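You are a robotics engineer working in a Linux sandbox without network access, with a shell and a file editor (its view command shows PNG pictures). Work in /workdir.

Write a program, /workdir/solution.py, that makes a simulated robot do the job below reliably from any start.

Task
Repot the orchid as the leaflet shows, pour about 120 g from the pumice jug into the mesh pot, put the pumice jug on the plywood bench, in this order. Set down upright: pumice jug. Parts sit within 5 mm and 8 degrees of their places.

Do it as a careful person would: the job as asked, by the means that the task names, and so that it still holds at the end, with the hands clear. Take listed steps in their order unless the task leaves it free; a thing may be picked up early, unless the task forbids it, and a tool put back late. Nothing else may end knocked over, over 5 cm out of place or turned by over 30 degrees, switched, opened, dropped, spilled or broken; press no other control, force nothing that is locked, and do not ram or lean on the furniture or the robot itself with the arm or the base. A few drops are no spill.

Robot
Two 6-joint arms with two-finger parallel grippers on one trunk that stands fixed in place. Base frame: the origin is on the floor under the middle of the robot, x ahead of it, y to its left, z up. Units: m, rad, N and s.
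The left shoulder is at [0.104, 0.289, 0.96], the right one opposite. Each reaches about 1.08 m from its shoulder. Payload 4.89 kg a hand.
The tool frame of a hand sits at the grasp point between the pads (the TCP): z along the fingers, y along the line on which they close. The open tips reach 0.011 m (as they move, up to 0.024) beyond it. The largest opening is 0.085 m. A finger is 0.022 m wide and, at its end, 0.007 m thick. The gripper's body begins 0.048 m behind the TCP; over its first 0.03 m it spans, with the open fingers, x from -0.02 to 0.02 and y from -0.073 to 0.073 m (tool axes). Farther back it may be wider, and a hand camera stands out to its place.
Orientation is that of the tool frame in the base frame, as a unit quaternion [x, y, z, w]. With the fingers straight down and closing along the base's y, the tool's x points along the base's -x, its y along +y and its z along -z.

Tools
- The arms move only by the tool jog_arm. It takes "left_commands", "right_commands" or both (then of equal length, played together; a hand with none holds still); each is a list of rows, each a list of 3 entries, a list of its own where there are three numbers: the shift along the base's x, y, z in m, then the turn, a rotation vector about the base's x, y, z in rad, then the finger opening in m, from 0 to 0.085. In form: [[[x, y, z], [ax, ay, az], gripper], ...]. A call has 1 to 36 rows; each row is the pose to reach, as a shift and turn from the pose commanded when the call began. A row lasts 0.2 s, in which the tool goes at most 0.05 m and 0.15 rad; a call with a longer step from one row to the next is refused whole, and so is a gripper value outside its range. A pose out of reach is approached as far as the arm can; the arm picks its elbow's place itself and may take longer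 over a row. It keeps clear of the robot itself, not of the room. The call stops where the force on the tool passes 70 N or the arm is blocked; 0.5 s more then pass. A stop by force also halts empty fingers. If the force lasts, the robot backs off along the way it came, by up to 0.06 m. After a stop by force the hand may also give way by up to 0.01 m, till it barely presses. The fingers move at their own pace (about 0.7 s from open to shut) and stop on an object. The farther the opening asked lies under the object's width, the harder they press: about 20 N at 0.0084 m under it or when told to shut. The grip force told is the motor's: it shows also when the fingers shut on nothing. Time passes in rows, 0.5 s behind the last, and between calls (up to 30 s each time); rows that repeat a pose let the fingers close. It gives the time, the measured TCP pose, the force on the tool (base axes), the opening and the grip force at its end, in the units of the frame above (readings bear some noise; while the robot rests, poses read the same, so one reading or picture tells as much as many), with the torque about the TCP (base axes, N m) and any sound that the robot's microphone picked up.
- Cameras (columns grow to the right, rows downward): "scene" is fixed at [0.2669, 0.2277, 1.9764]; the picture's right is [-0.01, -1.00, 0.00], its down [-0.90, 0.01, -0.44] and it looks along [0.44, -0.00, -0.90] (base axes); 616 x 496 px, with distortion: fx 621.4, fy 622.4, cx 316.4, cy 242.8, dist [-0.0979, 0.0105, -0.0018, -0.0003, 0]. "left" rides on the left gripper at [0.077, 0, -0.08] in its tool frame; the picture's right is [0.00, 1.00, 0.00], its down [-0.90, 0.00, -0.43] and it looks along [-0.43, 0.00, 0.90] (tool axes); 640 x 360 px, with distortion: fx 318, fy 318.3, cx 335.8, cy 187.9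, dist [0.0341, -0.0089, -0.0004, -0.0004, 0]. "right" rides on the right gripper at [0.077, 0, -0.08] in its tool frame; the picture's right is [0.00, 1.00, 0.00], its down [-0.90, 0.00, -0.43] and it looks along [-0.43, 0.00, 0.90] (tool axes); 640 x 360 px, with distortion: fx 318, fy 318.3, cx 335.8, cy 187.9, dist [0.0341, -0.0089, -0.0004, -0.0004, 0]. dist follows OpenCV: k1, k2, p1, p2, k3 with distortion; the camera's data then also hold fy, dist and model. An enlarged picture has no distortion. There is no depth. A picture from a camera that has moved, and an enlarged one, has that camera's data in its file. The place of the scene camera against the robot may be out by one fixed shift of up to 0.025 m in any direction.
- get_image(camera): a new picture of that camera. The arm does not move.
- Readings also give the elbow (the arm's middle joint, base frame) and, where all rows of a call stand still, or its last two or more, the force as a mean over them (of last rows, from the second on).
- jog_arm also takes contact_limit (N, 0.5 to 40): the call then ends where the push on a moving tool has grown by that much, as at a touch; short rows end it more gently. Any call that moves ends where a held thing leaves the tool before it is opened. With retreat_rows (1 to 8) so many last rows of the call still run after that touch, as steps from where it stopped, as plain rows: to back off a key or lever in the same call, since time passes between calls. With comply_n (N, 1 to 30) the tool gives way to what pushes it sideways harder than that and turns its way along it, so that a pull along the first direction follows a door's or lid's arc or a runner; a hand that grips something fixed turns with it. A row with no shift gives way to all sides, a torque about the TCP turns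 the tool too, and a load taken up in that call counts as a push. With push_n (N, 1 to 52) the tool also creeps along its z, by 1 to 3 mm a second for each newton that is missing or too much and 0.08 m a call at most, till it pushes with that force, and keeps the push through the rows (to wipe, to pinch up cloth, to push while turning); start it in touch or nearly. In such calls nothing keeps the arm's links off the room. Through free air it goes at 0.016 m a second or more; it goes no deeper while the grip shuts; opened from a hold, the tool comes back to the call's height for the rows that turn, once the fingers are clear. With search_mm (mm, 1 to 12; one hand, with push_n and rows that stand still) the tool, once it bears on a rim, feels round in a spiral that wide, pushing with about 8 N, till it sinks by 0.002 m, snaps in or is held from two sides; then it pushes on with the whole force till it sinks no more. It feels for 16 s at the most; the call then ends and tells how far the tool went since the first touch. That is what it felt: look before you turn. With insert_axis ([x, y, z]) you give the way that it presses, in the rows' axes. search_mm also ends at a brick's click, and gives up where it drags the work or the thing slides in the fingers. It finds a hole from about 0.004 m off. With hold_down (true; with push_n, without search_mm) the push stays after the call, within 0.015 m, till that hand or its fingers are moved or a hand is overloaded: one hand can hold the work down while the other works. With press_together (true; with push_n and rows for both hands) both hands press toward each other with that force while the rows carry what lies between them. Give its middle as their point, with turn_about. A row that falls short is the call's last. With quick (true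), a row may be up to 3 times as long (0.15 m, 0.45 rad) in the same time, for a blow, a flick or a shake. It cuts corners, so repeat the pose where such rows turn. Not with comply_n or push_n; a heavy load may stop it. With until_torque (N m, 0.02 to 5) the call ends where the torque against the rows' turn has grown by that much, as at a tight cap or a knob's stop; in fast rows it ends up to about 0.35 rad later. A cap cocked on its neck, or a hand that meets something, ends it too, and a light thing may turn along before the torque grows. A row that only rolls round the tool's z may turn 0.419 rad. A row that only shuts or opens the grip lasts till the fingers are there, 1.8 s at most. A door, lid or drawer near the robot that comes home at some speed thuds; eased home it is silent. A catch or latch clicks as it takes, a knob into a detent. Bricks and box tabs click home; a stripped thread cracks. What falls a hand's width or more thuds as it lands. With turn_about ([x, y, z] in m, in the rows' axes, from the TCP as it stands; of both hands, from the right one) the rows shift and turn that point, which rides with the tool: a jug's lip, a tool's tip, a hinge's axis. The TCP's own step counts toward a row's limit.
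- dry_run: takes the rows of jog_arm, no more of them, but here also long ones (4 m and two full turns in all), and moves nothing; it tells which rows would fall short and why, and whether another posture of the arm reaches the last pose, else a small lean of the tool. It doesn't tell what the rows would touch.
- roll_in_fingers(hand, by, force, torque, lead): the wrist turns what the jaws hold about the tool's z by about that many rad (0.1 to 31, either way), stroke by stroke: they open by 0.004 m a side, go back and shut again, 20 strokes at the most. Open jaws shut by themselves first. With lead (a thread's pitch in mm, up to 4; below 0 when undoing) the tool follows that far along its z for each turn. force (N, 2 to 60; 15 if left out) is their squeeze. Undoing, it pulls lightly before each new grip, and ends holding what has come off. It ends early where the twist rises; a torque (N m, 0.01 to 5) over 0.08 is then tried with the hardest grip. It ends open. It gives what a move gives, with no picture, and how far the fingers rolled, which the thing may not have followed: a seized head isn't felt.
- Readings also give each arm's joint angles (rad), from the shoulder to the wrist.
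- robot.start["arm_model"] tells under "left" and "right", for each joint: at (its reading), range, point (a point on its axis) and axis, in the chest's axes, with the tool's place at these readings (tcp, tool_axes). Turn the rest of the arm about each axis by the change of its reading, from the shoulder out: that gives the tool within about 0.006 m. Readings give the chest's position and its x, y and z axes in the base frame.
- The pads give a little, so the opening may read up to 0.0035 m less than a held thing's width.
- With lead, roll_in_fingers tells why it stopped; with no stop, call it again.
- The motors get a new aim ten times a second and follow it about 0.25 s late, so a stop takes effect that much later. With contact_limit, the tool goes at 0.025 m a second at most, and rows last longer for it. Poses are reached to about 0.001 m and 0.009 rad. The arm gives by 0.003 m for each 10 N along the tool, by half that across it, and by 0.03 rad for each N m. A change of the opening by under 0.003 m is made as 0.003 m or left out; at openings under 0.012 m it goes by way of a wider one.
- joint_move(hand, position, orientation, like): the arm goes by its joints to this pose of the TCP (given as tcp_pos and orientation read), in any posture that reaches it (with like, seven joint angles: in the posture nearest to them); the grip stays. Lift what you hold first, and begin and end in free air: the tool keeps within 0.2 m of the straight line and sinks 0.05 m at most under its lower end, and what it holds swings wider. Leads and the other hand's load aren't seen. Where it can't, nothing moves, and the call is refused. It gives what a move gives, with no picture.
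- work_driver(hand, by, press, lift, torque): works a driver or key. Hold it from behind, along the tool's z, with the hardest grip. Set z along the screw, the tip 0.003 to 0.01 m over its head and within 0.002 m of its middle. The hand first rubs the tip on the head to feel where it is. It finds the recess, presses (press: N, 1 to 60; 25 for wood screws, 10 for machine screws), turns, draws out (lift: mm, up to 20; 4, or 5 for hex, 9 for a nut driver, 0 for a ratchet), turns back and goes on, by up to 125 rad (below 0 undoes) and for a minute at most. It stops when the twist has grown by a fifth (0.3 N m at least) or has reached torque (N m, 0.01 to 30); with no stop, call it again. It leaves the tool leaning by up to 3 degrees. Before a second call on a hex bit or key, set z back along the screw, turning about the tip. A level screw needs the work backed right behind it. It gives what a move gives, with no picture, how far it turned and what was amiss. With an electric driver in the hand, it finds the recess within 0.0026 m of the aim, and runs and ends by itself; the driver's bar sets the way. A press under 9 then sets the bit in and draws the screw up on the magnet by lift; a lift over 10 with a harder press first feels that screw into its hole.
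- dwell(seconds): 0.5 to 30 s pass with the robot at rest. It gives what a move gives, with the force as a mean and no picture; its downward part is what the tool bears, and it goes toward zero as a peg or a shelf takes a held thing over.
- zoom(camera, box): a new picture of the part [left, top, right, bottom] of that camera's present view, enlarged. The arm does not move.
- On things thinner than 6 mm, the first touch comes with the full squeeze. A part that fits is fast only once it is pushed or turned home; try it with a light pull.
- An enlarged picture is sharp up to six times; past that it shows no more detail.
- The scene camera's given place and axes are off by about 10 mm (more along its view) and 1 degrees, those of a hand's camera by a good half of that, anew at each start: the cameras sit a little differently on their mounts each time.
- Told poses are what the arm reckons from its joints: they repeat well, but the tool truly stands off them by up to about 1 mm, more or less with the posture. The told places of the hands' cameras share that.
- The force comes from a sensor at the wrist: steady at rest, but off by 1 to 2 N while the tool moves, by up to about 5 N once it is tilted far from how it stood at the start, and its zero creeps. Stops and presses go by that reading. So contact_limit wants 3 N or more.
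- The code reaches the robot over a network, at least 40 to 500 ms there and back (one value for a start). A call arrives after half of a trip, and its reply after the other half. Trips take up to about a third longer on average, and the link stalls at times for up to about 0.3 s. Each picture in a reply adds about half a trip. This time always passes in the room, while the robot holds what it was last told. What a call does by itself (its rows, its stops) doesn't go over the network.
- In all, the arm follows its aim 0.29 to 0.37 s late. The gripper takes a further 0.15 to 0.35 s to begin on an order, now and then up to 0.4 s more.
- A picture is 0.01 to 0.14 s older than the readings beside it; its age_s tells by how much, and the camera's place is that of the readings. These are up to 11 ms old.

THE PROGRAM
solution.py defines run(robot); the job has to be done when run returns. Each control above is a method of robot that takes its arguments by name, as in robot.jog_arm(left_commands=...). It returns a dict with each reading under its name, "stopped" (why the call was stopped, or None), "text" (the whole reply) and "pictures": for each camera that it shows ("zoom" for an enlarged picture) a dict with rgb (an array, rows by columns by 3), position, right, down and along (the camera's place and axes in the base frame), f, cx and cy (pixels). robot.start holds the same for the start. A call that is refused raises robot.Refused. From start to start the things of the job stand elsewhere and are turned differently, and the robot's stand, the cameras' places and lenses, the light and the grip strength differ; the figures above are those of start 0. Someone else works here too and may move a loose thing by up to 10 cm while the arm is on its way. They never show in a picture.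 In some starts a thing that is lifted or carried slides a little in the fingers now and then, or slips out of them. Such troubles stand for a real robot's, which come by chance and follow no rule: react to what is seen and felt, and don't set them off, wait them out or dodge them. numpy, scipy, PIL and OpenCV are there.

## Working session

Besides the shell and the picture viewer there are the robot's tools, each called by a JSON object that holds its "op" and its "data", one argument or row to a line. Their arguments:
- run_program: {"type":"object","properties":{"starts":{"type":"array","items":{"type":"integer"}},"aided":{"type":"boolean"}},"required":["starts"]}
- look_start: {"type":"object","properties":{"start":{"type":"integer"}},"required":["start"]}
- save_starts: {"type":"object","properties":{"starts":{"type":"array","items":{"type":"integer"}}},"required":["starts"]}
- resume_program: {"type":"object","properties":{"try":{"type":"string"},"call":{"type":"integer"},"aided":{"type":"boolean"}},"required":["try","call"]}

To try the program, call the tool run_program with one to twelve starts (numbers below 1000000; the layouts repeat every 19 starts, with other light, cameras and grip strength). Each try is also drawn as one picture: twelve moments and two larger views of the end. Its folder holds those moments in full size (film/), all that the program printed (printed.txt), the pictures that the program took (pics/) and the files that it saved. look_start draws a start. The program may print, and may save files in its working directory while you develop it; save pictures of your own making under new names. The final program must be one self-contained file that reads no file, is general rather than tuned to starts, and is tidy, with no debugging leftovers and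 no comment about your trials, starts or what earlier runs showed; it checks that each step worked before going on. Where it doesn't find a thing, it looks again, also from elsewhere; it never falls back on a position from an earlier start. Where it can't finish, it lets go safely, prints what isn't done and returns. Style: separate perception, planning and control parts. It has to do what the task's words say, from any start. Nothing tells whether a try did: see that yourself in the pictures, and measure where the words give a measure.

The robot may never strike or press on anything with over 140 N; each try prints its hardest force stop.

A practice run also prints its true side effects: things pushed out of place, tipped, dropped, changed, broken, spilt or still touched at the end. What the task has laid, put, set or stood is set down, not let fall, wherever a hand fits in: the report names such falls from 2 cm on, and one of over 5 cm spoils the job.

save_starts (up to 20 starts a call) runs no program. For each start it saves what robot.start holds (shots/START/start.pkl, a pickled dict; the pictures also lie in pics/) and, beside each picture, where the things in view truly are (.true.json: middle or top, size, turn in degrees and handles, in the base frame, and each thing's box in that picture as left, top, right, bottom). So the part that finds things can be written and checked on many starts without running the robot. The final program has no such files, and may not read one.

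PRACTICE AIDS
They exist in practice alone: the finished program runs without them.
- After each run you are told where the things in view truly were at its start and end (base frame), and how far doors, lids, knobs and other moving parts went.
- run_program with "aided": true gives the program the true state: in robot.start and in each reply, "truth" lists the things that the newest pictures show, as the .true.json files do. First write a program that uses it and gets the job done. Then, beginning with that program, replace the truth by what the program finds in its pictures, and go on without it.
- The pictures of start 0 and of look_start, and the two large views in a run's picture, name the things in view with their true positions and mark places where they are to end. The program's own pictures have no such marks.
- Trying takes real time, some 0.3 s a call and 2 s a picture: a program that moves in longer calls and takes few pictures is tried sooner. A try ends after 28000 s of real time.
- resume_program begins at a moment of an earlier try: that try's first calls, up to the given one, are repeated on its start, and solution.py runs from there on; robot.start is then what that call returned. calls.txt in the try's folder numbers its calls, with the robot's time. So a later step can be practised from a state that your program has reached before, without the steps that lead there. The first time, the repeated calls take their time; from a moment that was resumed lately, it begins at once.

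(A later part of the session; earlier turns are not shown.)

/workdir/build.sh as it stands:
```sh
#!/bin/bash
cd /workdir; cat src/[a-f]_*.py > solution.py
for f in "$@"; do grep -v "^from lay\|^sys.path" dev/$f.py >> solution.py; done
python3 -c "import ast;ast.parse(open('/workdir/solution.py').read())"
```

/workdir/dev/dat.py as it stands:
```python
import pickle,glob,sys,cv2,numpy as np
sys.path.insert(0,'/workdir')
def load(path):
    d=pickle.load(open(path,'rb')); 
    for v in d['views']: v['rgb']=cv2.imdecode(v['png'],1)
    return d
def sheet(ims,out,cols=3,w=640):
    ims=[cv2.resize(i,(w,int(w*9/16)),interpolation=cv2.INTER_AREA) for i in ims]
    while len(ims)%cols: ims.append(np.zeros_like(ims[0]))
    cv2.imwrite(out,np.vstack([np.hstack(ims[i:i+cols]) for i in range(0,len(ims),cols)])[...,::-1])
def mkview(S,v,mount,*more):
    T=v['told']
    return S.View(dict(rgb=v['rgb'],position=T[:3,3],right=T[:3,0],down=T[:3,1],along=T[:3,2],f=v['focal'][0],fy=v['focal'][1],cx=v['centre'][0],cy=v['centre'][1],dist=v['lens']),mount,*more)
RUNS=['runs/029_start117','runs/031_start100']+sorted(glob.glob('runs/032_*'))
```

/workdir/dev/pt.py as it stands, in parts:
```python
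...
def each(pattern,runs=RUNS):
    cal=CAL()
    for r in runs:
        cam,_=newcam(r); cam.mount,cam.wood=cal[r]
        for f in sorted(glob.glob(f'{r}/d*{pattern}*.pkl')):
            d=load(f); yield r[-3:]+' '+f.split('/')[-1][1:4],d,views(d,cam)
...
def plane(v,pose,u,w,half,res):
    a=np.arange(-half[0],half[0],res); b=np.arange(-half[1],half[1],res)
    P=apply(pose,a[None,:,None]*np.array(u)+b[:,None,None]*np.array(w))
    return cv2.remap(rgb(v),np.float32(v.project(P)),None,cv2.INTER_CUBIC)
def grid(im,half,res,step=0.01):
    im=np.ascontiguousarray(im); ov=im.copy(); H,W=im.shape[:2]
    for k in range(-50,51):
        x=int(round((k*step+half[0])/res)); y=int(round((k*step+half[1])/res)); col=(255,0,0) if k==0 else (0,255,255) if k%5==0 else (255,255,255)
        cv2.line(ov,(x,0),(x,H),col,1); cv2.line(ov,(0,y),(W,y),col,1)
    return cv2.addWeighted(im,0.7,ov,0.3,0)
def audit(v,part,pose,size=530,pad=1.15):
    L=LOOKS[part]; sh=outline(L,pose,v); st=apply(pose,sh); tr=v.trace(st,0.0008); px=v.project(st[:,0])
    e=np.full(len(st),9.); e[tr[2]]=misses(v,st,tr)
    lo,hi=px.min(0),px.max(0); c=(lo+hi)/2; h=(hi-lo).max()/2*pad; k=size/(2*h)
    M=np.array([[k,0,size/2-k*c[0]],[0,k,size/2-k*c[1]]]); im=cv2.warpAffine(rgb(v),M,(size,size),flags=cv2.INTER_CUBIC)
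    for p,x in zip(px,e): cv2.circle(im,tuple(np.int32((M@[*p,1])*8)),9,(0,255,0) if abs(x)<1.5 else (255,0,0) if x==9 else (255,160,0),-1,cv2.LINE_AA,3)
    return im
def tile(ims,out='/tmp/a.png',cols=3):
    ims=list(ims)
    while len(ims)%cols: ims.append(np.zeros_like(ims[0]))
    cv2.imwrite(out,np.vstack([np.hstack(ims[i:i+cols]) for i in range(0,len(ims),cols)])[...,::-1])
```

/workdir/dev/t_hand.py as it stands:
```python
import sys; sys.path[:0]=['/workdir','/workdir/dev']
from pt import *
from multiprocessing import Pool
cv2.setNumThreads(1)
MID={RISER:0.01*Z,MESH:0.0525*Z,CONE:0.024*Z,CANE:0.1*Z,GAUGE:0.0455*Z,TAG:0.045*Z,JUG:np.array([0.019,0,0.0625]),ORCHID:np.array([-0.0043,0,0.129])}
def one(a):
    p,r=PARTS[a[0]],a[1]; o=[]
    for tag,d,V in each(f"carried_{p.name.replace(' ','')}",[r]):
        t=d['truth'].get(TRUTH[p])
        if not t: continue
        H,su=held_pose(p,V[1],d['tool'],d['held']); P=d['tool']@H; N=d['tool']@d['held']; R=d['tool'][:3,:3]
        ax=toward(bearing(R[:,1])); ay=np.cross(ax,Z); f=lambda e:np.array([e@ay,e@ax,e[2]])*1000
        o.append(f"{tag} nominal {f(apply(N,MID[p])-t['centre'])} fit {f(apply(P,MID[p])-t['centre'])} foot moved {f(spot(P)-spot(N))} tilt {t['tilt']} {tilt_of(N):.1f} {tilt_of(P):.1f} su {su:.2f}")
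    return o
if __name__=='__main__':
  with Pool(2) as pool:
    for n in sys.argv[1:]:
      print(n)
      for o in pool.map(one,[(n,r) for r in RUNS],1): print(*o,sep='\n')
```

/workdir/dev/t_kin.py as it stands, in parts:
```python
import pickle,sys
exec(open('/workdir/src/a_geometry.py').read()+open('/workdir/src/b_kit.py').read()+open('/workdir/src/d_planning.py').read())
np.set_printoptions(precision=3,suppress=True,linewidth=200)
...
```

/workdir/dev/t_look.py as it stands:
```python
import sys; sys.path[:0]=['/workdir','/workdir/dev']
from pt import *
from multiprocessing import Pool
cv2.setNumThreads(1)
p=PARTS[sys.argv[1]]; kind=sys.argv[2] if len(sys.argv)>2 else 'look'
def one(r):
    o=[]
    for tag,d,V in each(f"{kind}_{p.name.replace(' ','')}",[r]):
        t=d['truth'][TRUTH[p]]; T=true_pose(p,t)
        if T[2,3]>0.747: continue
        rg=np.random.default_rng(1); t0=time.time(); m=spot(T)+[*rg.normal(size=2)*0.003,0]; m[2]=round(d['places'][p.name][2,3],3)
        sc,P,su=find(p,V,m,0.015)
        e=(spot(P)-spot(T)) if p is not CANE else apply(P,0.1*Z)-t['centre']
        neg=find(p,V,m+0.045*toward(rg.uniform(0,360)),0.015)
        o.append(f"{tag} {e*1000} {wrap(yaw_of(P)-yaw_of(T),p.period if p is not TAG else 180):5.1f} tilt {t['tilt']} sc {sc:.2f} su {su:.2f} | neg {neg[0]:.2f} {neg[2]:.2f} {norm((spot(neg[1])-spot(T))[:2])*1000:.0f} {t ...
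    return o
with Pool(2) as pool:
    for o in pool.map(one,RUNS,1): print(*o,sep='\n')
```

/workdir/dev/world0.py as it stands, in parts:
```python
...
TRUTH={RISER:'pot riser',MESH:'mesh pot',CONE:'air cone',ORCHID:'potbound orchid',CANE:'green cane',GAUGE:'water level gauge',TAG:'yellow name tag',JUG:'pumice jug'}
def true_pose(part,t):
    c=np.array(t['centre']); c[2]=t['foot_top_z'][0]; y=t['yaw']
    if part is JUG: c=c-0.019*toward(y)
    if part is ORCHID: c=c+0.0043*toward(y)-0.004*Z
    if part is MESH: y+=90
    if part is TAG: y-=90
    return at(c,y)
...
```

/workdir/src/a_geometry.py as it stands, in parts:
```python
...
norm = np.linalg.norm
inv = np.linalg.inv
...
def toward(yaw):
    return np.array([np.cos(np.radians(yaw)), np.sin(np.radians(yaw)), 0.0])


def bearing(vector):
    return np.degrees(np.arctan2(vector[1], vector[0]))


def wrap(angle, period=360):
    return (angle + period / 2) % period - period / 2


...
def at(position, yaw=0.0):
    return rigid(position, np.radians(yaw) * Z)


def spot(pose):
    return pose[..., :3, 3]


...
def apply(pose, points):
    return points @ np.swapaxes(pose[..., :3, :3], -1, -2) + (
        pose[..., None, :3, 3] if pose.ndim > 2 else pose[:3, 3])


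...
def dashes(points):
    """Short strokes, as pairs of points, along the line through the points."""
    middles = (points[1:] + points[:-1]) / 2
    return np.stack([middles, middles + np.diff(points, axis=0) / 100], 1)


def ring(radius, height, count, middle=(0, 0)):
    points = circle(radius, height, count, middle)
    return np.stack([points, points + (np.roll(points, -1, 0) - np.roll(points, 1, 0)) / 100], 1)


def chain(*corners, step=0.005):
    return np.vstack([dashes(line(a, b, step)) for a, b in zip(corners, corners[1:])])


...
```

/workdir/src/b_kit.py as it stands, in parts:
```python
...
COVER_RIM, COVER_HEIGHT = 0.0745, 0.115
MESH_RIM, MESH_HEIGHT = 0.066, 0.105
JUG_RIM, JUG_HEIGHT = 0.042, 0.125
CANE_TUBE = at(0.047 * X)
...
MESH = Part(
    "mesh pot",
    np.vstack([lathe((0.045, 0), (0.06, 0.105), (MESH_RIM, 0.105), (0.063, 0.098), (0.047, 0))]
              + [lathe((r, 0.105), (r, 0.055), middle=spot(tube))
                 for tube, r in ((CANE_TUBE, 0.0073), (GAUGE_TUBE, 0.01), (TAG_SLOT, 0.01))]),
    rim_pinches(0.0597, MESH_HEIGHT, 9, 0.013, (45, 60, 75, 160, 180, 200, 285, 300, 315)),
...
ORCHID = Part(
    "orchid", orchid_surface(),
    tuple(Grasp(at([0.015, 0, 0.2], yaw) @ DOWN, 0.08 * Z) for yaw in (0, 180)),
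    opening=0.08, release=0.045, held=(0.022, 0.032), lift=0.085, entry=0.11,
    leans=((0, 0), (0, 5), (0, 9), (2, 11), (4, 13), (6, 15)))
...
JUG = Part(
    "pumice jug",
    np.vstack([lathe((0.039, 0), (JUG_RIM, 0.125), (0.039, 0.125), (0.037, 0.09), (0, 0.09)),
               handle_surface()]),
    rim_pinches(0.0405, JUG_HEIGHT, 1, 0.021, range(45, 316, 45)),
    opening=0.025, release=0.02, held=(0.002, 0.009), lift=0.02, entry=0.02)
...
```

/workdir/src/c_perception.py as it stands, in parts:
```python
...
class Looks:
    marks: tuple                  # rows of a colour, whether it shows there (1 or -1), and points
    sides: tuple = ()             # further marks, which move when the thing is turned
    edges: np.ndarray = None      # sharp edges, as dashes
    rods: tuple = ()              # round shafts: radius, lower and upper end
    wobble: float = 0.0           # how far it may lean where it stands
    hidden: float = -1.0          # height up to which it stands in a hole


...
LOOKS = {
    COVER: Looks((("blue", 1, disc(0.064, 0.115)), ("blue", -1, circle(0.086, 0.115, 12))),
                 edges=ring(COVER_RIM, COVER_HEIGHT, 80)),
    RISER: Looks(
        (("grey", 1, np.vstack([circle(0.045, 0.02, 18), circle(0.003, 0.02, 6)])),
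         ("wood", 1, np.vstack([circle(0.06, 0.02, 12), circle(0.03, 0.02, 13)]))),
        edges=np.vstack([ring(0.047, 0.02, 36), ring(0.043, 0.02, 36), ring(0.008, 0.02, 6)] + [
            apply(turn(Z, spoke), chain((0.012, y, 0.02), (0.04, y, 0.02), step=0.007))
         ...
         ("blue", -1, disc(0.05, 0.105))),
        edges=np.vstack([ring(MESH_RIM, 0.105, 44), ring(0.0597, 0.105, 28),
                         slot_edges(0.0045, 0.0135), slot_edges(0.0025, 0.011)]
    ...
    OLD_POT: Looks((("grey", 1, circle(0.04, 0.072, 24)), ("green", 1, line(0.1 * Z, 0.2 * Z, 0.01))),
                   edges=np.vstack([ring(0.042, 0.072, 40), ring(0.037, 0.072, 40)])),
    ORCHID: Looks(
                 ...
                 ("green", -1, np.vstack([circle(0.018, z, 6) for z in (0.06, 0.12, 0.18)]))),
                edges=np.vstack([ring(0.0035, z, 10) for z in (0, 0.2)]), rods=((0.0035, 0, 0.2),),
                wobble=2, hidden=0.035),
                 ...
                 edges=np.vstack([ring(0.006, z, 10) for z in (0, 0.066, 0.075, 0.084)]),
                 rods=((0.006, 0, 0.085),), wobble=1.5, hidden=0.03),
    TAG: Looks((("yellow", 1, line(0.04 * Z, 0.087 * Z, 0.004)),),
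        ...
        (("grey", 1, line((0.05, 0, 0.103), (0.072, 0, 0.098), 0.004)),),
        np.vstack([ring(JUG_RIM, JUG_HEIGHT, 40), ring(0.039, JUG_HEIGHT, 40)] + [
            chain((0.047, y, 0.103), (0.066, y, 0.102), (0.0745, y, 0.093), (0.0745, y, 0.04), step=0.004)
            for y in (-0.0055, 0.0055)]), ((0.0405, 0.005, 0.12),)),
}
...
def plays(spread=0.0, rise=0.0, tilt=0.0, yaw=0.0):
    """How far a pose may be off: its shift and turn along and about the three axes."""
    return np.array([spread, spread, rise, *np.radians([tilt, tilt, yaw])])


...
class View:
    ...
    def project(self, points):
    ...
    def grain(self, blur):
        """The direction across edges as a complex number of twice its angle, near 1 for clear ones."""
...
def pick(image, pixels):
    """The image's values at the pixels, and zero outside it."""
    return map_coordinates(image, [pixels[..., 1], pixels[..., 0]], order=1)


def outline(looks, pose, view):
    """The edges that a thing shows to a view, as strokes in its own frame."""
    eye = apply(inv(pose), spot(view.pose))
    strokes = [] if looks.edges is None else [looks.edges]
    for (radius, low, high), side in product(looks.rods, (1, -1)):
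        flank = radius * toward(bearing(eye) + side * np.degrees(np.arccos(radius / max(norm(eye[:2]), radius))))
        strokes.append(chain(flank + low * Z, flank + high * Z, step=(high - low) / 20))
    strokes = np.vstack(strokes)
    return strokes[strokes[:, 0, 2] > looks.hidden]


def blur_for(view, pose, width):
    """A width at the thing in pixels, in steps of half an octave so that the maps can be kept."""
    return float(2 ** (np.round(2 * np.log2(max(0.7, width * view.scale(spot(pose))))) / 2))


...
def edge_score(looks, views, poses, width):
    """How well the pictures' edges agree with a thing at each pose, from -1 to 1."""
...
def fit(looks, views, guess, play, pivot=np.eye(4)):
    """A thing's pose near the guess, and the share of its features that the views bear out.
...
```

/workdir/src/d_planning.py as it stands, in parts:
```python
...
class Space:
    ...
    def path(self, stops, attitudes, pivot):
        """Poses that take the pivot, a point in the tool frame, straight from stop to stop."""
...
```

```bash
cd /workdir; python3 - <<'E'
s=open('src/c_perception.py').read()
s=s.replace("[ring(0.047, 0.02, 36), ring(0.043, 0.02, 36), ring(0.008, 0.02, 6)]","[ring(0.047, 0.02, 36), ring(0.043, 0.02, 36), ring(0.047, 0, 24)]")
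s=s.replace("rods: tuple = ()              # round shafts: radius, lower and upper end","shaft: tuple = ()             # a round body: radius and height at its lower and upper end")
s=s.replace("rods=((0.0035, 0, 0.2),)","shaft=((0.0035, 0), (0.0035, 0.2))").replace("rods=((0.006, 0, 0.085),)","shaft=((0.006, 0), (0.006, 0.085))")
s=s.replace("((0.0405, 0.005, 0.12),))","((0.0385, 0.002), (JUG_RIM, 0.125)))").replace("ring(0.039, JUG_HEIGHT, 40)] + [","ring(0.039, JUG_HEIGHT, 40), ring(0.0385, 0, 24)] + [")
a=s.index("    strokes = [] if looks.edges"); b=s.index("    strokes = np.vstack(strokes)")
s=s[:a]+'''    strokes = [looks.edges]
    for side in (1, -1) if looks.shaft else ():
        flank = toward(bearing(eye) + side * np.degrees(np.arccos(min(1, looks.shaft[0][0] / norm(eye[:2])))))
        low, high = (radius * flank + height * Z for radius, height in looks.shaft)
        strokes.append(chain(low, high, step=norm(high - low) / 20))
'''+s[b:]
open('src/c_perception.py','w').write(s)
E
./build.sh world0; OMP_NUM_THREADS=1 python3 dev/t_hand.py riser "pumice jug" | cut -c1-150 | grep -v " 049 "
cat > /tmp/s.py <<'E'
import sys; sys.path[:0]=['/workdir','/workdir/dev']
from pt import *
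ims=[]
for r in ('runs/032_start103','runs/032_start110','runs/032_start105'):
    tag,d,V=list(each('carried_pumicejug',[r]))[-1]
    ims.append(audit(V[1],JUG,d['tool']@d['held'],pad=1.2))
    tag,d,V=list(each('look_pumicejug',[r]))[-1]
    P=true_pose(JUG,d['truth']['pumice jug']); ims.append(audit(V[0],JUG,fit(LOOKS[JUG],V,P,plays(0.002,0.001,0,3))[0],pad=1.3))
tile(ims[::2]+ims[1::2])
E
python3 /tmp/s.py
```

```text
riser
117 007 nominal [-0.3 -0.1  0.1] fit [-0.2 -0.2  1.4] foot moved [ 0.1 -0.1  1.3] tilt 0 0.1 0.3 su 0.85
100 007 nominal [-0.1  0.1 -0.1] fit [-0.3  0.8  1.1] foot moved [-0.2  0.7  1.2] tilt 0 0.1 0.3 su 0.85
101 007 nominal [ 0.9 -0.1  0.1] fit [ 0.   0.1 -0. ] foot moved [-0.9  0.2 -0.1] tilt 0 0.1 0.4 su 0.88
102 007 nominal [ 0.2 -0.2 -0.1] fit [-1.  -0.5  1.8] foot moved [-1.2 -0.4  2. ] tilt 0 0.1 0.5 su 0.88
103 007 nominal [0.9 0.7 2.2] fit [-1.1  1.4  2.6] foot moved [-2.4  0.7  0.4] tilt 3 0.1 2.7 su 0.90
104 007 nominal [-0.7 -0.2  0.1] fit [-1.  -0.   1.9] foot moved [-0.4  0.1  1.8] tilt 0 0.3 0.3 su 0.88
105 007 nominal [-0.  -0.1 -0.4] fit [-0.5 -0.4  1.2] foot moved [-0.4 -0.3  1.6] tilt 0 0.1 0.4 su 0.82
106 007 nominal [-0.4 -0.2 -0.4] fit [-0.6 -0.   0.7] foot moved [-0.2  0.1  1.1] tilt 0 0.2 0.5 su 0.89
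108 007 nominal [-0.5 -0.8  0.4] fit [-1.2 -0.4  2. ] foot moved [-0.7  0.5  1.6] tilt 0 0.1 0.0 su 0.87
109 007 nominal [ 0.1  0.2 -0.2] fit [-0.5 -0.6  1.3] foot moved [-0.5 -0.8  1.5] tilt 0 0.2 0.7 su 0.90
110 007 nominal [ 1.1 -0.1  0.2] fit [-0.1  0.5  1.2] foot moved [-1.2  0.6  1. ] tilt 0 0.0 0.2 su 0.88
111 007 nominal [-0.   0.1 -0.1] fit [-1.   0.3 -0.4] foot moved [-1.   0.1 -0.3] tilt 0 0.1 0.4 su 0.90
114 007 nominal [0.5 0.9 0.9] fit [-1.2  0.9  0. ] foot moved [-1.8  0.  -0.8] tilt 0 0.1 0.3 su 0.84
pumice jug
117 046 nominal [ 0.9 -0.8 -0.3] fit [-1.5  0.9  2.4] foot moved [-2.1  3.2  2.3] tilt 1 0.1 1.3 su 0.81
117 050 nominal [-0.1 -0.2 -0.8] fit [-2.1  0.3 -0.1] foot moved [-4.6  0.1 -0.1] tilt 0 0.2 2.4 su 0.68
100 054 nominal [-0.6 -0.3  0.1] fit [-3.4  0.9  0.5] foot moved [-3.7  1.   0.1] tilt 0 0.3 1.2 su 0.61

102 054 nominal [-0.4  0.3  0.5] fit [-2.1 -0.1 -2.1] foot moved [-6.8 -1.  -3.9] tilt 0 0.4 5.0 su 0.59
103 054 nominal [-0.5  0.5  0.3] fit [-1.3  2.3  0.4] foot moved [-0.9  2.3  0.1] tilt 0 0.1 0.1 su 0.79
104 054 nominal [ 0.  -0.2  0.4] fit [-1.6  0.5  0.8] foot moved [-2.6  1.8  0.1] tilt 0 0.1 1.1 su 0.66
105 054 nominal [0.3 0.7 0.3] fit [-0.9  0.6 -9.1] foot moved [-2.8 -0.6 -9.9] tilt 0 0.1 1.5 su 0.51


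109 054 nominal [ 0.3  0.1 -0.2] fit [ 1.1  0.4 -2. ] foot moved [ 2.7  0.2 -1.2] tilt 0 0.1 1.8 su 0.76
110 054 nominal [-0.3  0.1  0.1] fit [-0.9  0.1 -0.3] foot moved [-1.1  0.7 -0.5] tilt 0 0.2 1.0 su 0.70
111 051 nominal [-1.3 -0.6  0.8] fit [-2.  -2.6  0.5] foot moved [ 0.6 -3.6 -0.3] tilt 1 0.4 1.6 su 0.60
111 056 nominal [0.1 0.1 0.1] fit [-2.9  0.4 -7.6] foot moved [-5.1  0.3 -8.3] tilt 0 0.3 2.2 su 0.58
114 054 nominal [-0.3  1.  -0.5] fit [-1.  -0.3 -0.4] foot moved [ 0.  -2.2  0.1] tilt 1 0.3 1.4 su 0.53
114 059 nominal [ 0.3  0.  -0.1] fit [-0.4  0.9 -7.7] foot moved [-0.6  1.6 -7.6] tilt 0 0.1 0.5 su 0.69
```

View /tmp/a.png

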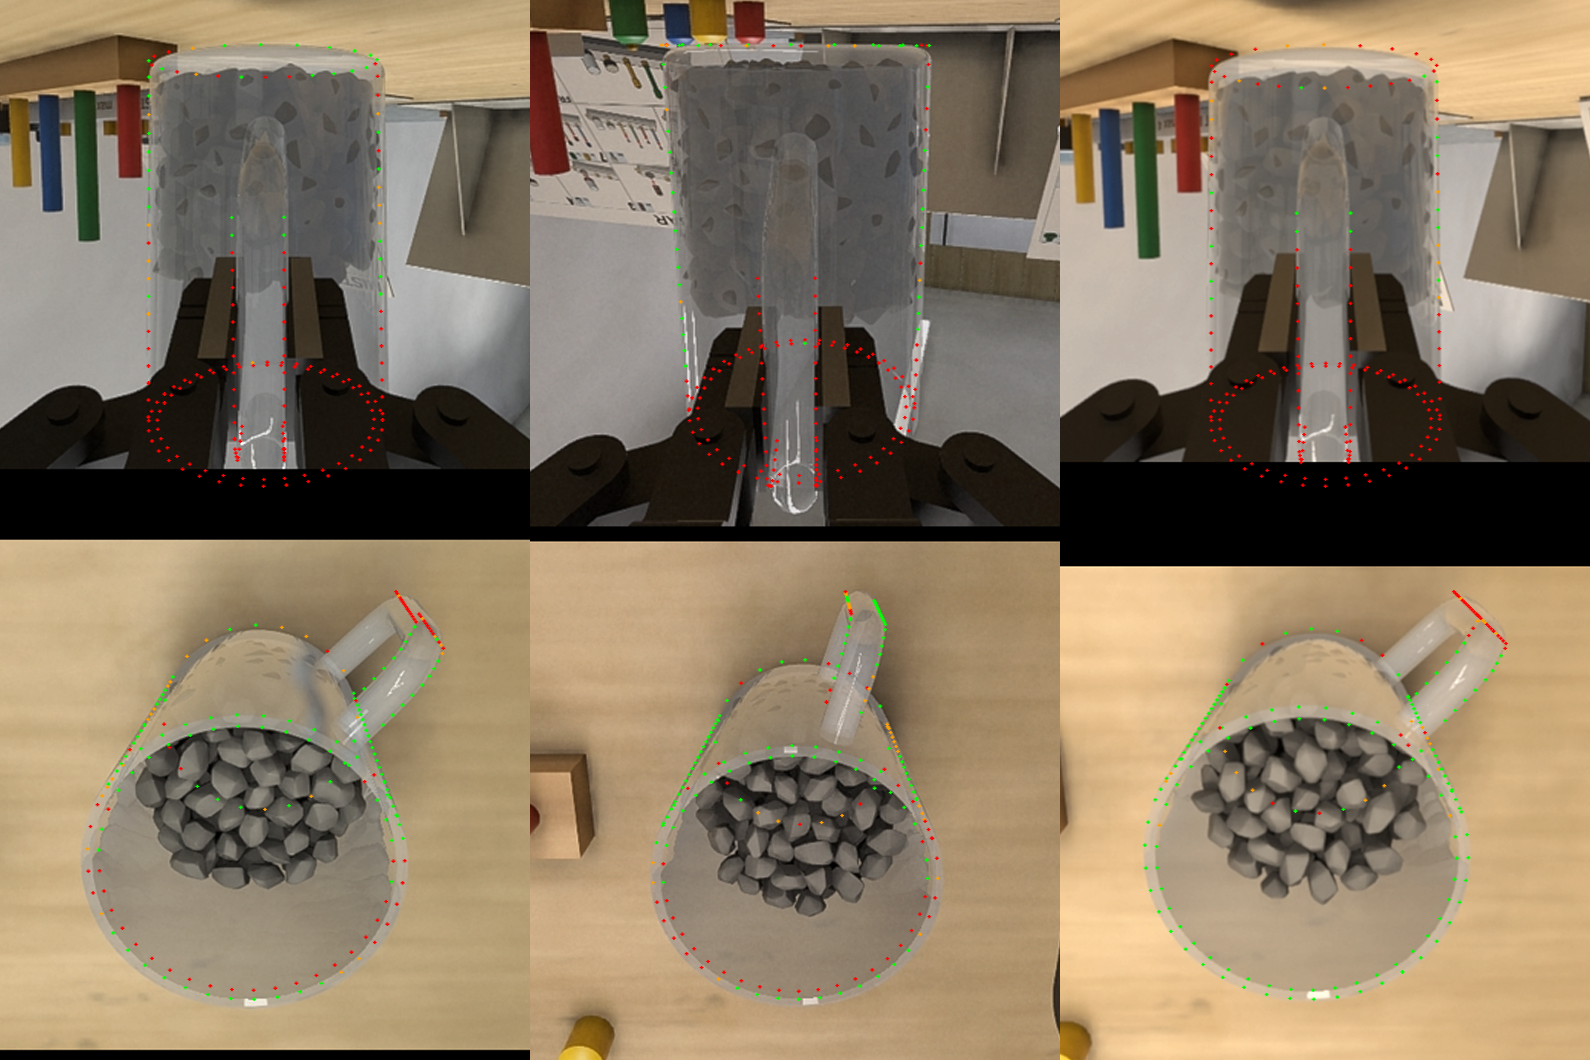

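```bash
cd /workdir; cat > /tmp/s.py <<'E'
import sys; sys.path[:0]=['/workdir','/workdir/dev']
from pt import *
def scan(pat,part,z,rs,getT):
    tot=0;n=0
    for tag,d,V in each(pat):
        T=getT(d)
        if T is None: continue
        tot=tot+np.array([edge_score(Looks((),edges=ring(r,z,90)),V,T(V)[None] if r==rs[0] else cache[0][None],0.0001)[0] for r in rs]);n+=1
    print(part,n,' '.join(f'{r*1000:.1f}:{s/n:.2f}' for r,s in zip(rs,tot)))
cache=[0]
def best(P,z,r):
    def f(V):
        sh=np.arange(-0.004,0.0041,0.0005); Ps=np.array([at([x,y,0])@P for x in sh for y in sh])
        L=[edge_score(Looks((),edges=np.vstack([ring(q,z,60),ring(q-w,z,60)])),V,Ps,0.0002) for q in r for w in (0.003,0.004,0.005,0.006)]
        cache[0]=Ps[np.max(L,0).argmax()]; return cache[0]
    return f
scan('look_pumice','jug',0.125,np.arange(0.037,0.046,0.0003),lambda d:best(true_pose(JUG,d['truth']['pumice jug']),0.125,(0.042,0.0425,0.043,0.0435)))
def op(d):
    P=true_pose(ORCHID,d['truth'][TRUTH[ORCHID]])
    return best(at(spot(P)*[1,1,0]+0.74*Z),0.072,(0.041,0.042,0.043)) if P[2,3]<0.75 else None
scan('look_orchid','old',0.072,np.arange(0.033,0.046,0.0004),op)
scan('look_mesh','mesh',0.105,np.arange(0.058,0.069,0.0003),lambda d:best(true_pose(MESH,d['truth']['mesh pot']),0.105,(0.066,0.0665)))
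d=load('runs/032_start103/d001_survey_all.pkl')
for k,t in d['truth'].items(): print(k,t.get('size'),t['foot_top_z'])
E
python3 /tmp/s.py
```

```text
jug 23 37.0:0.01 37.3:0.02 37.6:0.03 37.9:0.04 38.2:0.04 38.5:0.06 38.8:0.09 39.1:0.16 39.4:0.30 39.7:0.46 40.0:0.55 40.3:0.53 40.6:0.40 40.9:0.25 41.2:0.15 41.5:0.11 41.8:0.12 42.1:0.17 42.4:0.24 42.7:0.32 43.0:0.38 43.3:0.38 43.6:0.32 43.9:0.23 44.2:0.14 44.5:0.08 44.8:0.04 45.1:0.03 45.4:0.02 45.7:0.02 46.0:0.01
old 15 33.0:0.07 33.4:0.07 33.8:0.08 34.2:0.08 34.6:0.09 35.0:0.11 35.4:0.13 35.8:0.16 36.2:0.22 36.6:0.29 37.0:0.36 37.4:0.41 37.8:0.43 38.2:0.41 38.6:0.35 39.0:0.27 39.4:0.18 39.8:0.11 40.2:0.08 40.6:0.09 41.0:0.13 41.4:0.20 41.8:0.27 42.2:0.34 42.6:0.38 43.0:0.39 43.4:0.38 43.8:0.36 44.2:0.32 44.6:0.27 45.0:0.22 45.4:0.16 45.8:0.11
mesh 28 58.0:0.14 58.3:0.15 58.6:0.18 58.9:0.22 59.2:0.29 59.5:0.39 59.8:0.51 60.1:0.63 60.4:0.71 60.7:0.71 61.0:0.62 61.3:0.47 61.6:0.31 61.9:0.17 62.2:0.08 62.5:0.04 62.8:0.01 63.1:0.01 63.4:0.01 63.7:0.01 64.0:0.03 64.3:0.07 64.6:0.13 64.9:0.23 65.2:0.36 65.5:0.51 65.8:0.64 66.1:0.72 66.4:0.72 66.7:0.65 67.0:0.54 67.3:0.41 67.6:0.29 67.9:0.21 68.2:0.17 68.5:0.15 68.8:0.14
pot riser [0.094, 0.094, 0.02] [0.74, 0.76]
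mesh pot [0.126, 0.123, 0.105] [0.74, 0.845]
air cone [0.048, 0.048, 0.048] [0.74, 0.788]
potbound orchid [0.168, 0.056, 0.25] [0.744, 0.994]
green cane [0.007, 0.007, 0.2] [0.746, 0.946]
water level gauge [0.012, 0.012, 0.091] [0.746, 0.837]
yellow name tag [0.018, 0.002, 0.09] [0.746, 0.836]
pumice jug [0.123, 0.084, 0.125] [0.74, 0.865]Traceback (most recent call last):
  File "/tmp/s.py", line 24, in <module>
    for k,t in d['truth'].items(): print(k,t.get('size'),t['foot_top_z'])
                                                         ~^^^^^^^^^^^^^^
KeyError: 'foot_top_z'
```

```bash
cd /workdir; python3 - <<'E'
s=open('src/b_kit.py').read()
s=s.replace("JUG_RIM, JUG_HEIGHT = 0.042,","JUG_RIM, JUG_HEIGHT = 0.043,").replace("MESH_RIM, MESH_HEIGHT = 0.066,","MESH_RIM, MESH_HEIGHT = 0.0662,")
s=s.replace("opening=0.08, release=0.045","opening=0.08, squeeze=0.016, release=0.045")
open('src/b_kit.py','w').write(s)
s=open('src/c_perception.py').read()
s=s.replace("ring(0.039, JUG_HEIGHT, 40), ring(0.0385, 0, 24)]","ring(0.04, JUG_HEIGHT, 40), ring(0.04, 0, 24)]").replace("((0.0385, 0.002), (JUG_RIM, 0.125))","((0.04, 0.002), (0.042, 0.12))")
s=s.replace("ring(0.0597, 0.105, 28)","ring(0.0604, 0.105, 28)").replace("ring(0.042, 0.072, 40), ring(0.037, 0.072, 40)","ring(0.043, 0.072, 40), ring(0.0378, 0.072, 40)")
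s=s.replace("(0.0745, y, 0.093), (0.0745, y, 0.04), step","(0.073, y, 0.097), step")
open('src/c_perception.py','w').write(s)
E
./build.sh world0; export OMP_NUM_THREADS=1;  python3 dev/t_hand.py "pumice jug" | cut -c1-150 | grep -v " 049 "; for p in "pumice jug" orchid cane gauge "name tag"; do echo $p; python3 dev/t_look.py "$p"; done
```

```text
pumice jug
117 046 nominal [ 0.9 -0.8 -0.3] fit [0.2 0.2 0.7] foot moved [-0.3  2.3  0.6] tilt 1 0.1 1.2 su 0.75
117 050 nominal [-0.1 -0.2 -0.8] fit [ 1.1  0.3 -0.4] foot moved [0.4 0.4 0.2] tilt 0 0.2 0.7 su 0.67
100 054 nominal [-0.6 -0.3  0.1] fit [-0.7  0.7  0.2] foot moved [-0.7  0.3 -0. ] tilt 0 0.3 1.4 su 0.68

102 054 nominal [-0.4  0.3  0.5] fit [ 1.1 -0.1 -1.9] foot moved [-1.7 -1.6 -3.2] tilt 0 0.4 3.4 su 0.52
103 054 nominal [-0.5  0.5  0.3] fit [1.1 1.9 0.1] foot moved [ 0.5  1.1 -0.5] tilt 0 0.1 1.2 su 0.72
104 054 nominal [ 0.  -0.2  0.4] fit [0.2 0.8 0.7] foot moved [1.7 1.2 0.7] tilt 0 0.1 1.4 su 0.69
105 054 nominal [0.3 0.7 0.3] fit [-0.2  0.1 -7. ] foot moved [-4.7 -2.5 -8.4] tilt 0 0.1 4.2 su 0.53


109 054 nominal [ 0.3  0.1 -0.2] fit [ 1.7 -0.  -2.1] foot moved [ 3.2 -0.9 -1.2] tilt 0 0.1 1.9 su 0.71
110 054 nominal [-0.3  0.1  0.1] fit [1.4 0.7 0.2] foot moved [2.7 0.1 0.4] tilt 0 0.2 1.1 su 0.74
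111 051 nominal [-1.3 -0.6  0.8] fit [-0.3 -0.3 -2.4] foot moved [ 2.6 -0.8 -3. ] tilt 1 0.4 1.1 su 0.73
111 056 nominal [0.1 0.1 0.1] fit [-0.3  0.4  0.4] foot moved [-0.1  0.3  0.3] tilt 0 0.3 0.2 su 0.54
114 054 nominal [-0.3  1.  -0.5] fit [ 0.4  1.3 -2.5] foot moved [ 2. -1. -2.] tilt 1 0.3 1.3 su 0.68
114 059 nominal [ 0.3  0.  -0.1] fit [ 1.4  0.9 -7.6] foot moved [ 1.3  1.5 -7.4] tilt 0 0.1 0.4 su 0.55
pumice jug
117 043 [0.5 0.3 0.8]  -0.4 tilt 0 sc 0.47 su 0.78 | neg 0.13 0.26 34 2.6s
117 047 [0.3 0.2 0.6]   0.1 tilt 0 sc 0.46 su 0.82 | neg 0.28 0.30 7 2.5s
100 045 [0.2 0.9 0. ]   0.6 tilt 0 sc 0.47 su 0.81 | neg 0.12 0.20 50 2.5s
100 050 [-0.7  1.6  0.1]  -0.1 tilt 0 sc 0.45 su 0.78 | neg 0.10 0.23 38 2.6s
101 051 [ 0.5 -0.7  0. ]   0.1 tilt 0 sc 0.46 su 0.74 | neg 0.11 0.30 38 2.4s
102 045 [ 0.5 -0.   1. ]   0.0 tilt 0 sc 0.49 su 0.73 | neg 0.10 0.26 35 2.4s
102 050 [ 0.1 -0.1  1.1]  -0.7 tilt 0 sc 0.46 su 0.79 | neg 0.11 0.17 34 2.2s
103 045 [0.6 0.9 1.1]   0.1 tilt 0 sc 0.49 su 0.81 | neg 0.19 0.25 55 2.4s
103 050 [-0.2  1.4  0.9]   0.1 tilt 0 sc 0.44 su 0.79 | neg 0.34 0.74 1 2.4s
104 045 [0.1 0.7 0.6] -162.1 tilt 0 sc 0.39 su 0.73 | neg 0.11 0.19 46 2.2s
104 050 [0.4 0.6 0.6]  -0.2 tilt 0 sc 0.44 su 0.81 | neg 0.16 0.28 15 2.3s
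105 045 [ 0.7 -0.2  0.2]  -0.7 tilt 0 sc 0.45 su 0.75 | neg 0.12 0.19 27 2.5s
105 050 [ 0.1 -0.1  0.3]   0.3 tilt 0 sc 0.42 su 0.75 | neg 0.08 0.12 36 2.5s
106 053 [-0.  -0.6 -0.1]   0.2 tilt 0 sc 0.49 su 0.82 | neg 0.11 0.16 49 2.4s
108 045 [-0.8  0.8  0.6]  -0.1 tilt 0 sc 0.48 su 0.79 | neg 0.16 0.30 20 2.5s
109 045 [-0.3 -1.   0.2]   0.0 tilt 0 sc 0.46 su 0.77 | neg 0.15 0.24 38 2.5s
109 050 [-0.3 -0.4  0.1]   0.1 tilt 0 sc 0.49 su 0.76 | neg 0.09 0.16 32 2.5s
110 045 [-0.3 -0.7  0.1]  -0.3 tilt 0 sc 0.44 su 0.75 | neg 0.12 0.23 51 2.5s
110 050 [0.4 0.7 0.3]   0.0 tilt 0 sc 0.48 su 0.76 | neg 0.08 0.17 28 2.4s
111 047 [-1.   0.2 -0.7]  -0.4 tilt 0 sc 0.46 su 0.74 | neg 0.12 0.25 38 2.5s
111 052 [-0.9  0.8 -0.9]   0.0 tilt 0 sc 0.44 su 0.83 | neg 0.11 0.20 42 2.5s
114 050 [ 0.2  1.7 -1. ]  -0.4 tilt 0 sc 0.43 su 0.76 | neg 0.06 0.11 58 2.4s
114 055 [-0.9  1.2 -0.7]   0.2 tilt 0 sc 0.47 su 0.79 | neg 0.11 0.24 47 2.5s
orchid
117 023 [-3.3 -3.2  1.1]  -0.2 tilt 0 sc 0.65 su 0.65 | neg 0.16 0.16 38 1.1s
100 021 [-8.2  0.7  0.4]   1.3 tilt 0 sc 0.70 su 0.70 | neg 0.36 0.36 16 1.1s
101 023 [-2.1 -2.8  0.2]  -4.4 tilt 0 sc 0.71 su 0.71 | neg 0.70 0.70 9 1.2s
101 027 [-0.8  3.1  5.1]   1.4 tilt 0 sc 0.72 su 0.72 | neg 0.53 0.53 20 1.2s
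102 021 [-3.4  2.2 -0.4]   3.2 tilt 0 sc 0.70 su 0.70 | neg 0.55 0.55 25 1.1s
103 021 [-9.6  0.  -0.5]   1.0 tilt 0 sc 0.65 su 0.65 | neg 0.38 0.38 26 1.1s
104 021 [-8.7  0.7  0.3]   1.7 tilt 0 sc 0.76 su 0.76 | neg 0.43 0.43 36 1.1s
105 021 [-8.3 -2.3  0.2]   0.8 tilt 0 sc 0.67 su 0.67 | neg 0.31 0.31 23 1.1s
106 021 [-4.5  2.8  0.5]   1.9 tilt 0 sc 0.70 su 0.70 | neg 0.56 0.56 22 1.1s
106 025 [ 1.9 11.2 -8.1]   2.3 tilt 0 sc 0.51 su 0.51 | neg 0.30 0.30 12 1.0s
108 021 [-8.5 -1.8  0.1]   0.4 tilt 0 sc 0.67 su 0.67 | neg 0.27 0.27 52 1.1s
109 021 [-7.7 -0.8  1.4]   0.7 tilt 0 sc 0.74 su 0.74 | neg 0.33 0.33 31 1.0s
110 021 [-5.3  2.4  0. ]   2.8 tilt 0 sc 0.76 su 0.76 | neg 0.39 0.39 36 1.0s
111 023 [-1.4  3.2  0.2]   2.1 tilt 0 sc 0.72 su 0.72 | neg 0.55 0.55 20 1.1s
114 026 [-8.1  0.6  0.8]   0.6 tilt 0 sc 0.77 su 0.77 | neg 0.42 0.42 22 1.1s
cane
117 028 [-0.2 -0.6  0.7]  -1.2 tilt 2 sc 0.88 su 0.99 | neg 0.45 0.58 22 1.7s
100 027 [-0.5  1.2  0.1]  -1.1 tilt 2 sc 0.86 su 0.98 | neg 0.83 0.81 5 1.7s
101 033 [-0.1 -1.1 -0.2]   6.1 tilt 2 sc 0.88 su 1.00 | neg 0.87 0.98 3 1.8s
102 027 [-0.9 -0.1  0.5]  -1.1 tilt 2 sc 0.91 su 0.93 | neg 0.67 0.67 10 1.7s
103 027 [0.1 1.1 0.3]  -1.1 tilt 2 sc 0.89 su 0.95 | neg 0.56 0.60 19 1.7s
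104 027 [-0.6 -0.1  0.1]  -2.9 tilt 2 sc 0.88 su 0.98 | neg 0.29 0.39 43 1.8s
105 027 [ 0.6  0.1 -0.2]  -6.9 tilt 2 sc 0.90 su 1.00 | neg 0.55 0.65 21 1.8s
106 031 [-0.6 -1.  -0.1]  -1.2 tilt 2 sc 0.86 su 0.99 | neg 0.31 0.35 40 1.8s
108 027 [-0.8  0.7  0.3]  -1.1 tilt 2 sc 0.87 su 0.99 | neg 0.32 0.42 32 1.7s
109 027 [-0.3 -0.5 -0.5]  -1.0 tilt 2 sc 0.90 su 0.98 | neg 0.34 0.46 43 1.7s
110 027 [ 0.3  0.9 -0.1]  -1.1 tilt 2 sc 0.89 su 0.99 | neg 0.54 0.62 20 1.6s
111 029 [-1.7 -0.2 -1.1]  -5.0 tilt 2 sc 0.87 su 0.95 | neg 0.64 0.71 10 1.7s
114 032 [-1.5  0.1 -0.9]  -1.3 tilt 2 sc 0.88 su 0.99 | neg 0.49 0.65 22 1.6s
gauge
117 033 [0.4 0.2 0.6]  -0.0 tilt 0 sc 0.47 su 0.91 | neg 0.46 0.90 1 1.6s
100 033 [-0.   0.6  0.1]  -0.0 tilt 0 sc 0.46 su 0.91 | neg 0.20 0.30 60 1.6s
101 039 [ 0.3 -0.8  0.2]  -0.0 tilt 0 sc 0.50 su 0.91 | neg 0.49 0.92 1 1.5s
102 033 [ 0.  -0.6  0.7]   0.0 tilt 0 sc 0.50 su 0.91 | neg 0.48 0.88 1 1.6s
103 033 [0.7 1.3 0.4]   0.0 tilt 0 sc 0.49 su 0.94 | neg 0.49 0.93 2 1.7s
104 033 [0.3 0.4 0.6]  -0.0 tilt 0 sc 0.45 su 0.92 | neg 0.14 0.38 15 1.7s
105 033 [ 1.1 -0.6 -0.1]  -0.0 tilt 0 sc 0.41 su 0.95 | neg 0.13 0.28 74 1.8s
106 037 [ 0.4 -0.5 -0.3]   0.0 tilt 0 sc 0.46 su 0.94 | neg 0.45 0.91 1 1.7s
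108 033 [-0.2  0.2  0.5]  -0.0 tilt 0 sc 0.41 su 0.93 | neg 0.40 0.94 1 1.8s
109 033 [ 0.6 -1.2 -0.5]  -0.0 tilt 0 sc 0.49 su 0.94 | neg 0.48 0.89 2 2.1s
110 033 [ 0.9 -0.1 -0. ]   0.0 tilt 0 sc 0.50 su 0.90 | neg 0.49 0.92 2 2.0s
111 035 [-1.3  0.3 -0.7]   0.0 tilt 0 sc 0.43 su 0.91 | neg 0.42 0.89 1 2.0s
114 038 [-0.6  0.4 -0.8]   0.0 tilt 0 sc 0.48 su 0.92 | neg 0.14 0.40 49 1.8s
name tag
117 038 [-0.7  0.6 -0.3]  -1.1 tilt 1 sc 0.79 su 0.91 | neg 0.29 0.67 16 2.0s
100 039 [-1.1  0.9 -0.2]  -1.6 tilt 1 sc 0.80 su 0.86 | neg 0.40 0.66 9 2.0s
101 045 [-1.  -0.5 -0.6]  -1.6 tilt 1 sc 0.80 su 0.94 | neg 0.35 0.62 8 2.0s
102 039 [-1.1 -0.1 -0.4]  -1.2 tilt 1 sc 0.83 su 1.00 | neg 0.41 0.61 8 2.1s
103 039 [-0.7  1.6 -0.3]  -1.6 tilt 1 sc 0.86 su 0.95 | neg 0.28 0.62 17 2.1s
104 039 [-1.1  0.8 -0.5]  -0.9 tilt 1 sc 0.81 su 0.86 | neg 0.28 0.75 17 2.0s
105 039 [ 0.  -0.4 -0.9]  -1.4 tilt 1 sc 0.83 su 0.94 | neg 0.39 0.60 8 1.9s
106 043 [-0.8 -0.3 -1. ]  -1.5 tilt 1 sc 0.86 su 0.95 | neg 0.27 0.62 15 1.9s
106 047 [-1.3  0.2 -0.7]  -1.5 tilt 2 sc 0.86 su 0.97 | neg 0.26 0.65 16 1.8s
108 039 [-1.6  0.3 -0.5]  -1.2 tilt 1 sc 0.81 su 0.92 | neg 0.41 0.66 9 1.9s
109 039 [-1.  -0.8 -1.3]  -1.4 tilt 1 sc 0.87 su 0.99 | neg 0.26 0.64 15 1.9s
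110 039 [-0.9  0.5 -0.6]  -1.8 tilt 1 sc 0.85 su 0.99 | neg 0.27 0.64 16 2.0s
111 041 [-2.5  1.  -1.2]  -1.5 tilt 1 sc 0.81 su 0.97 | neg 0.37 0.59 10 1.9s
114 044 [-1.9  1.  -0. ]  -0.9 tilt 1 sc 0.81 su 1.00 | neg 0.28 0.67 16 2.0s
```

```bash
cd /workdir; cat > dev/orch2.py <<'E'
import sys; sys.path[:0]=['/workdir','/workdir/dev']
from pt import *
def data():
    D=[]
    for tag,d,V in each('look_orchid'):
        t=d['truth'][TRUTH[ORCHID]]
        if t['tilt']==0: D+=[(v,true_pose(ORCHID,t),tag) for v in V]
    return D
if __name__=='__main__':
    D=data(); print(len(D)); ims=[]
    e=[apply(inv(T),spot(v.pose)) for v,T,_ in D]; az=np.array([bearing(x) for x in e]); print(np.sort(az).round())
    for want in (30,60,90,120,150,170):
        v,T,tag=D[abs(wrap(az-want)).argmin()]
        ims.append(cv2.convertScaleAbs(grid(plane(v,T@at(0.16*Z),X,-Z,(0.1,0.1),0.0004),(0.1,0.1),0.0004),alpha=1.5))
    tile(ims)
E
python3 dev/orch2.py
```

```text
56
[-150. -140. -138. -138. -135. -132. -124. -124. -123. -123. -123. -123. -122. -122. -122. -121. -120. -120. -119. -119. -118. -113. -113.  -96.  -93.  -90.  -88.  -74.  -73.  -66.  -64.  -63.  -60.  -56.  -49.  -49.
  -49.  -48.  -48.  -48.  -48.  -47.  -47.  -46.  -45.  -44.  -44.  -44.  -43.  -38.  -36.  -21.  -16.  -13.  -12.  -10.]
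```

View /tmp/a.png

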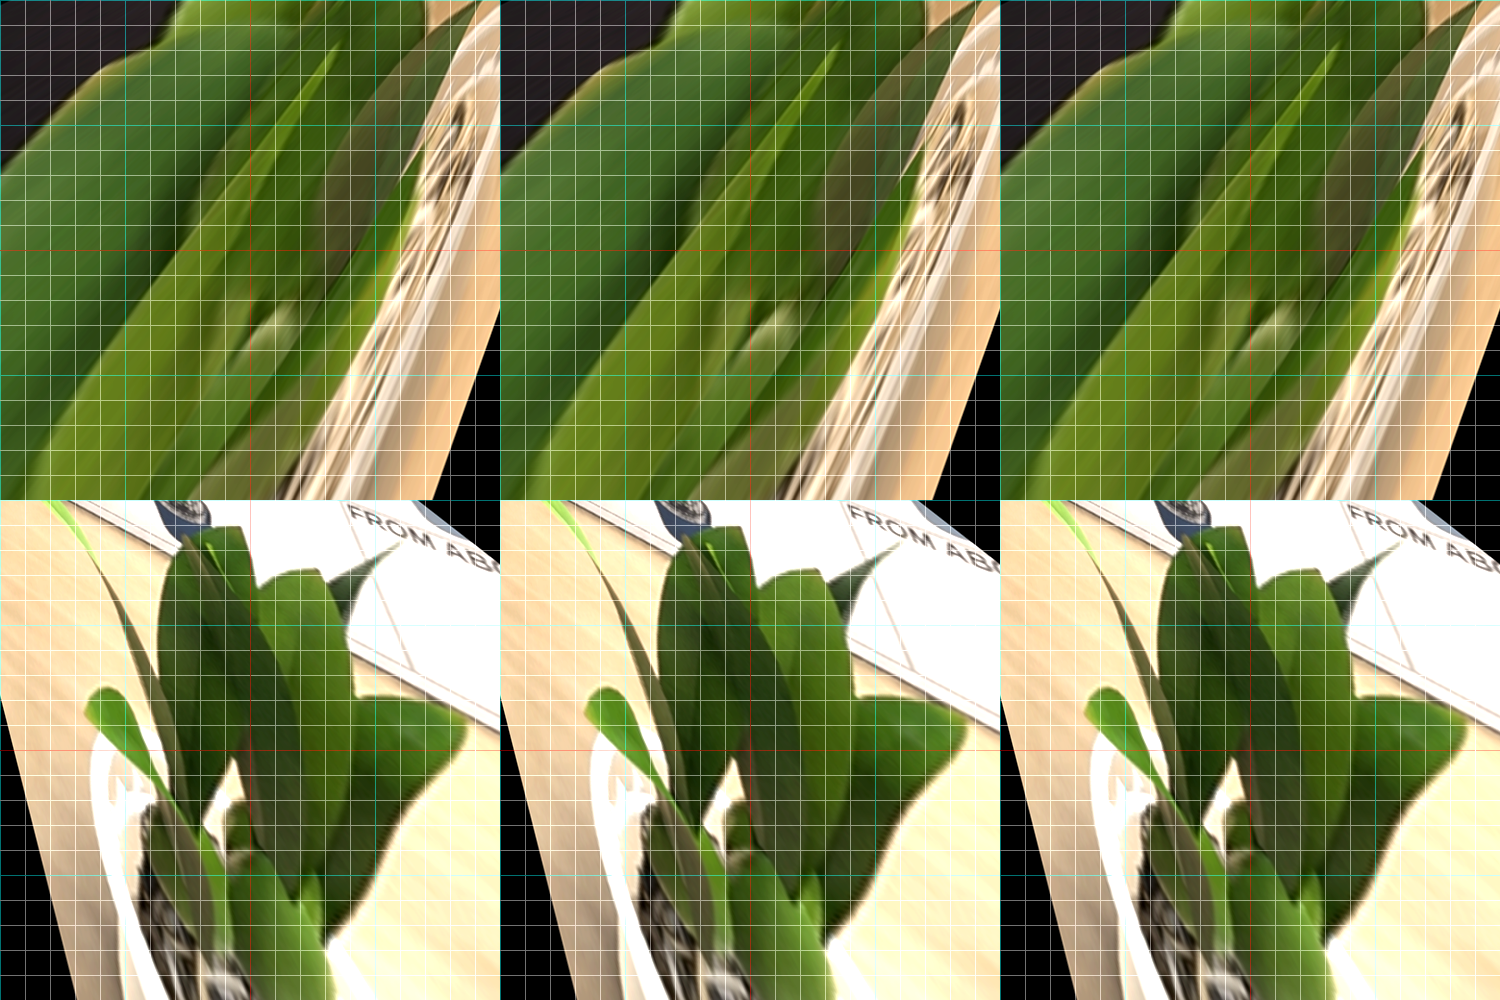

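```bash
cd /workdir; cat > dev/orch3.py <<'E'
import sys; sys.path[:0]=['/workdir','/workdir/dev']
from orch2 import *
from scipy.interpolate import CubicSpline
D=data()
def margins(p):
    p=np.array(p,float).reshape(-1,3); # tip, left 3 pts, right 3 pts
    out=[]
    for m in (p[[0,1,2,3]],p[[0,4,5,6]]):
        out.append(dashes(CubicSpline(np.arange(4),m)(np.linspace(0,3,15))/1000))
    return np.vstack(out)
def init(mid,w):
    mid=np.array(mid,float); return np.vstack([mid[0]]+[mid[1:]+s*np.array(w)[:,None]*Y for s in (1,-1)]).ravel()
L=[init(((-86,16,254),(-62,16,231),(-38,14,190),(-26,8,140)),(9,12,7)),
   init(((-73,-5,188),(-57,-4,178),(-42,-2,160),(-30,0,130)),(7,9,7)),
   init(((78,6,234),(57,6,218),(38,6,190),(26,4,140)),(9,11,7)),
   init(((73,-6,187),(57,-4,178),(43,-1,160),(30,0,130)),(7,9,7))]
def score(ps,width):
    st=np.array([margins(p) for p in ps]); tot=0
    for v,T,_ in D:
        a,b=(v.project(apply(T,st[:,:,k].reshape(-1,3))) for k in (0,1)); al=(b-a)@[1,1j]+1e-9
        g=pick(v.grain(blur_for(v,T@at(0.18*Z),width)),a); tot=tot-(g*(al.conj()/abs(al))**2).real.reshape(len(ps),-1).mean(1)
    return tot/len(D)
rg=np.random.default_rng(0); out=[]
for p0 in L:
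    m=p0.copy()
    for width,sig in ((0.002,2.0),(0.001,1.0),(0.0006,0.5)):
        C=np.full(len(m),sig)
        for it in range(14):
            ps=m+rg.normal(size=(120,len(m)))*C; s=score(ps,width)-1e-4*((ps-p0)**2).sum(1)/4; e=ps[np.argsort(-s)[:15]]; m=e.mean(0); C=0.6*C+0.45*e.std(0)
    print(score([p0,m],0.0006)*100,m.reshape(-1,3).round().astype(int).tolist()); out.append(m)
pickle.dump(out,open('/tmp/leaves.pkl','wb'))
LOOKS[ORCHID]=replace(LOOKS[ORCHID],edges=np.vstack([margins(m) for m in out]))
az=np.array([bearing(apply(inv(T),spot(v.pose))) for v,T,_ in D])
tile([audit(D[k][0],ORCHID,D[k][1],pad=1.3) for k in [abs(az-w).argmin() for w in (-140,-122,-90,-64,-47,-16)]])
E
python3 dev/orch3.py
```

```text
[46.9 61. ] [[-88, 19, 255], [-59, 24, 231], [-38, 19, 198], [-24, 12, 139], [-59, 3, 230], [-38, -1, 189], [-25, 0, 140]]
[55.3 64.4] [[-72, -6, 187], [-53, 4, 177], [-40, 6, 162], [-31, 6, 133], [-53, -11, 175], [-42, -11, 159], [-29, -9, 127]]
[25.5 63.9] [[77, 8, 232], [60, 11, 212], [46, 13, 190], [27, 9, 141], [51, 2, 224], [32, -1, 194], [20, 0, 142]]
[31.8 64.3] [[70, -5, 185], [56, 4, 175], [43, 6, 159], [29, 5, 131], [54, -9, 178], [43, -8, 166], [31, -4, 128]]
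```

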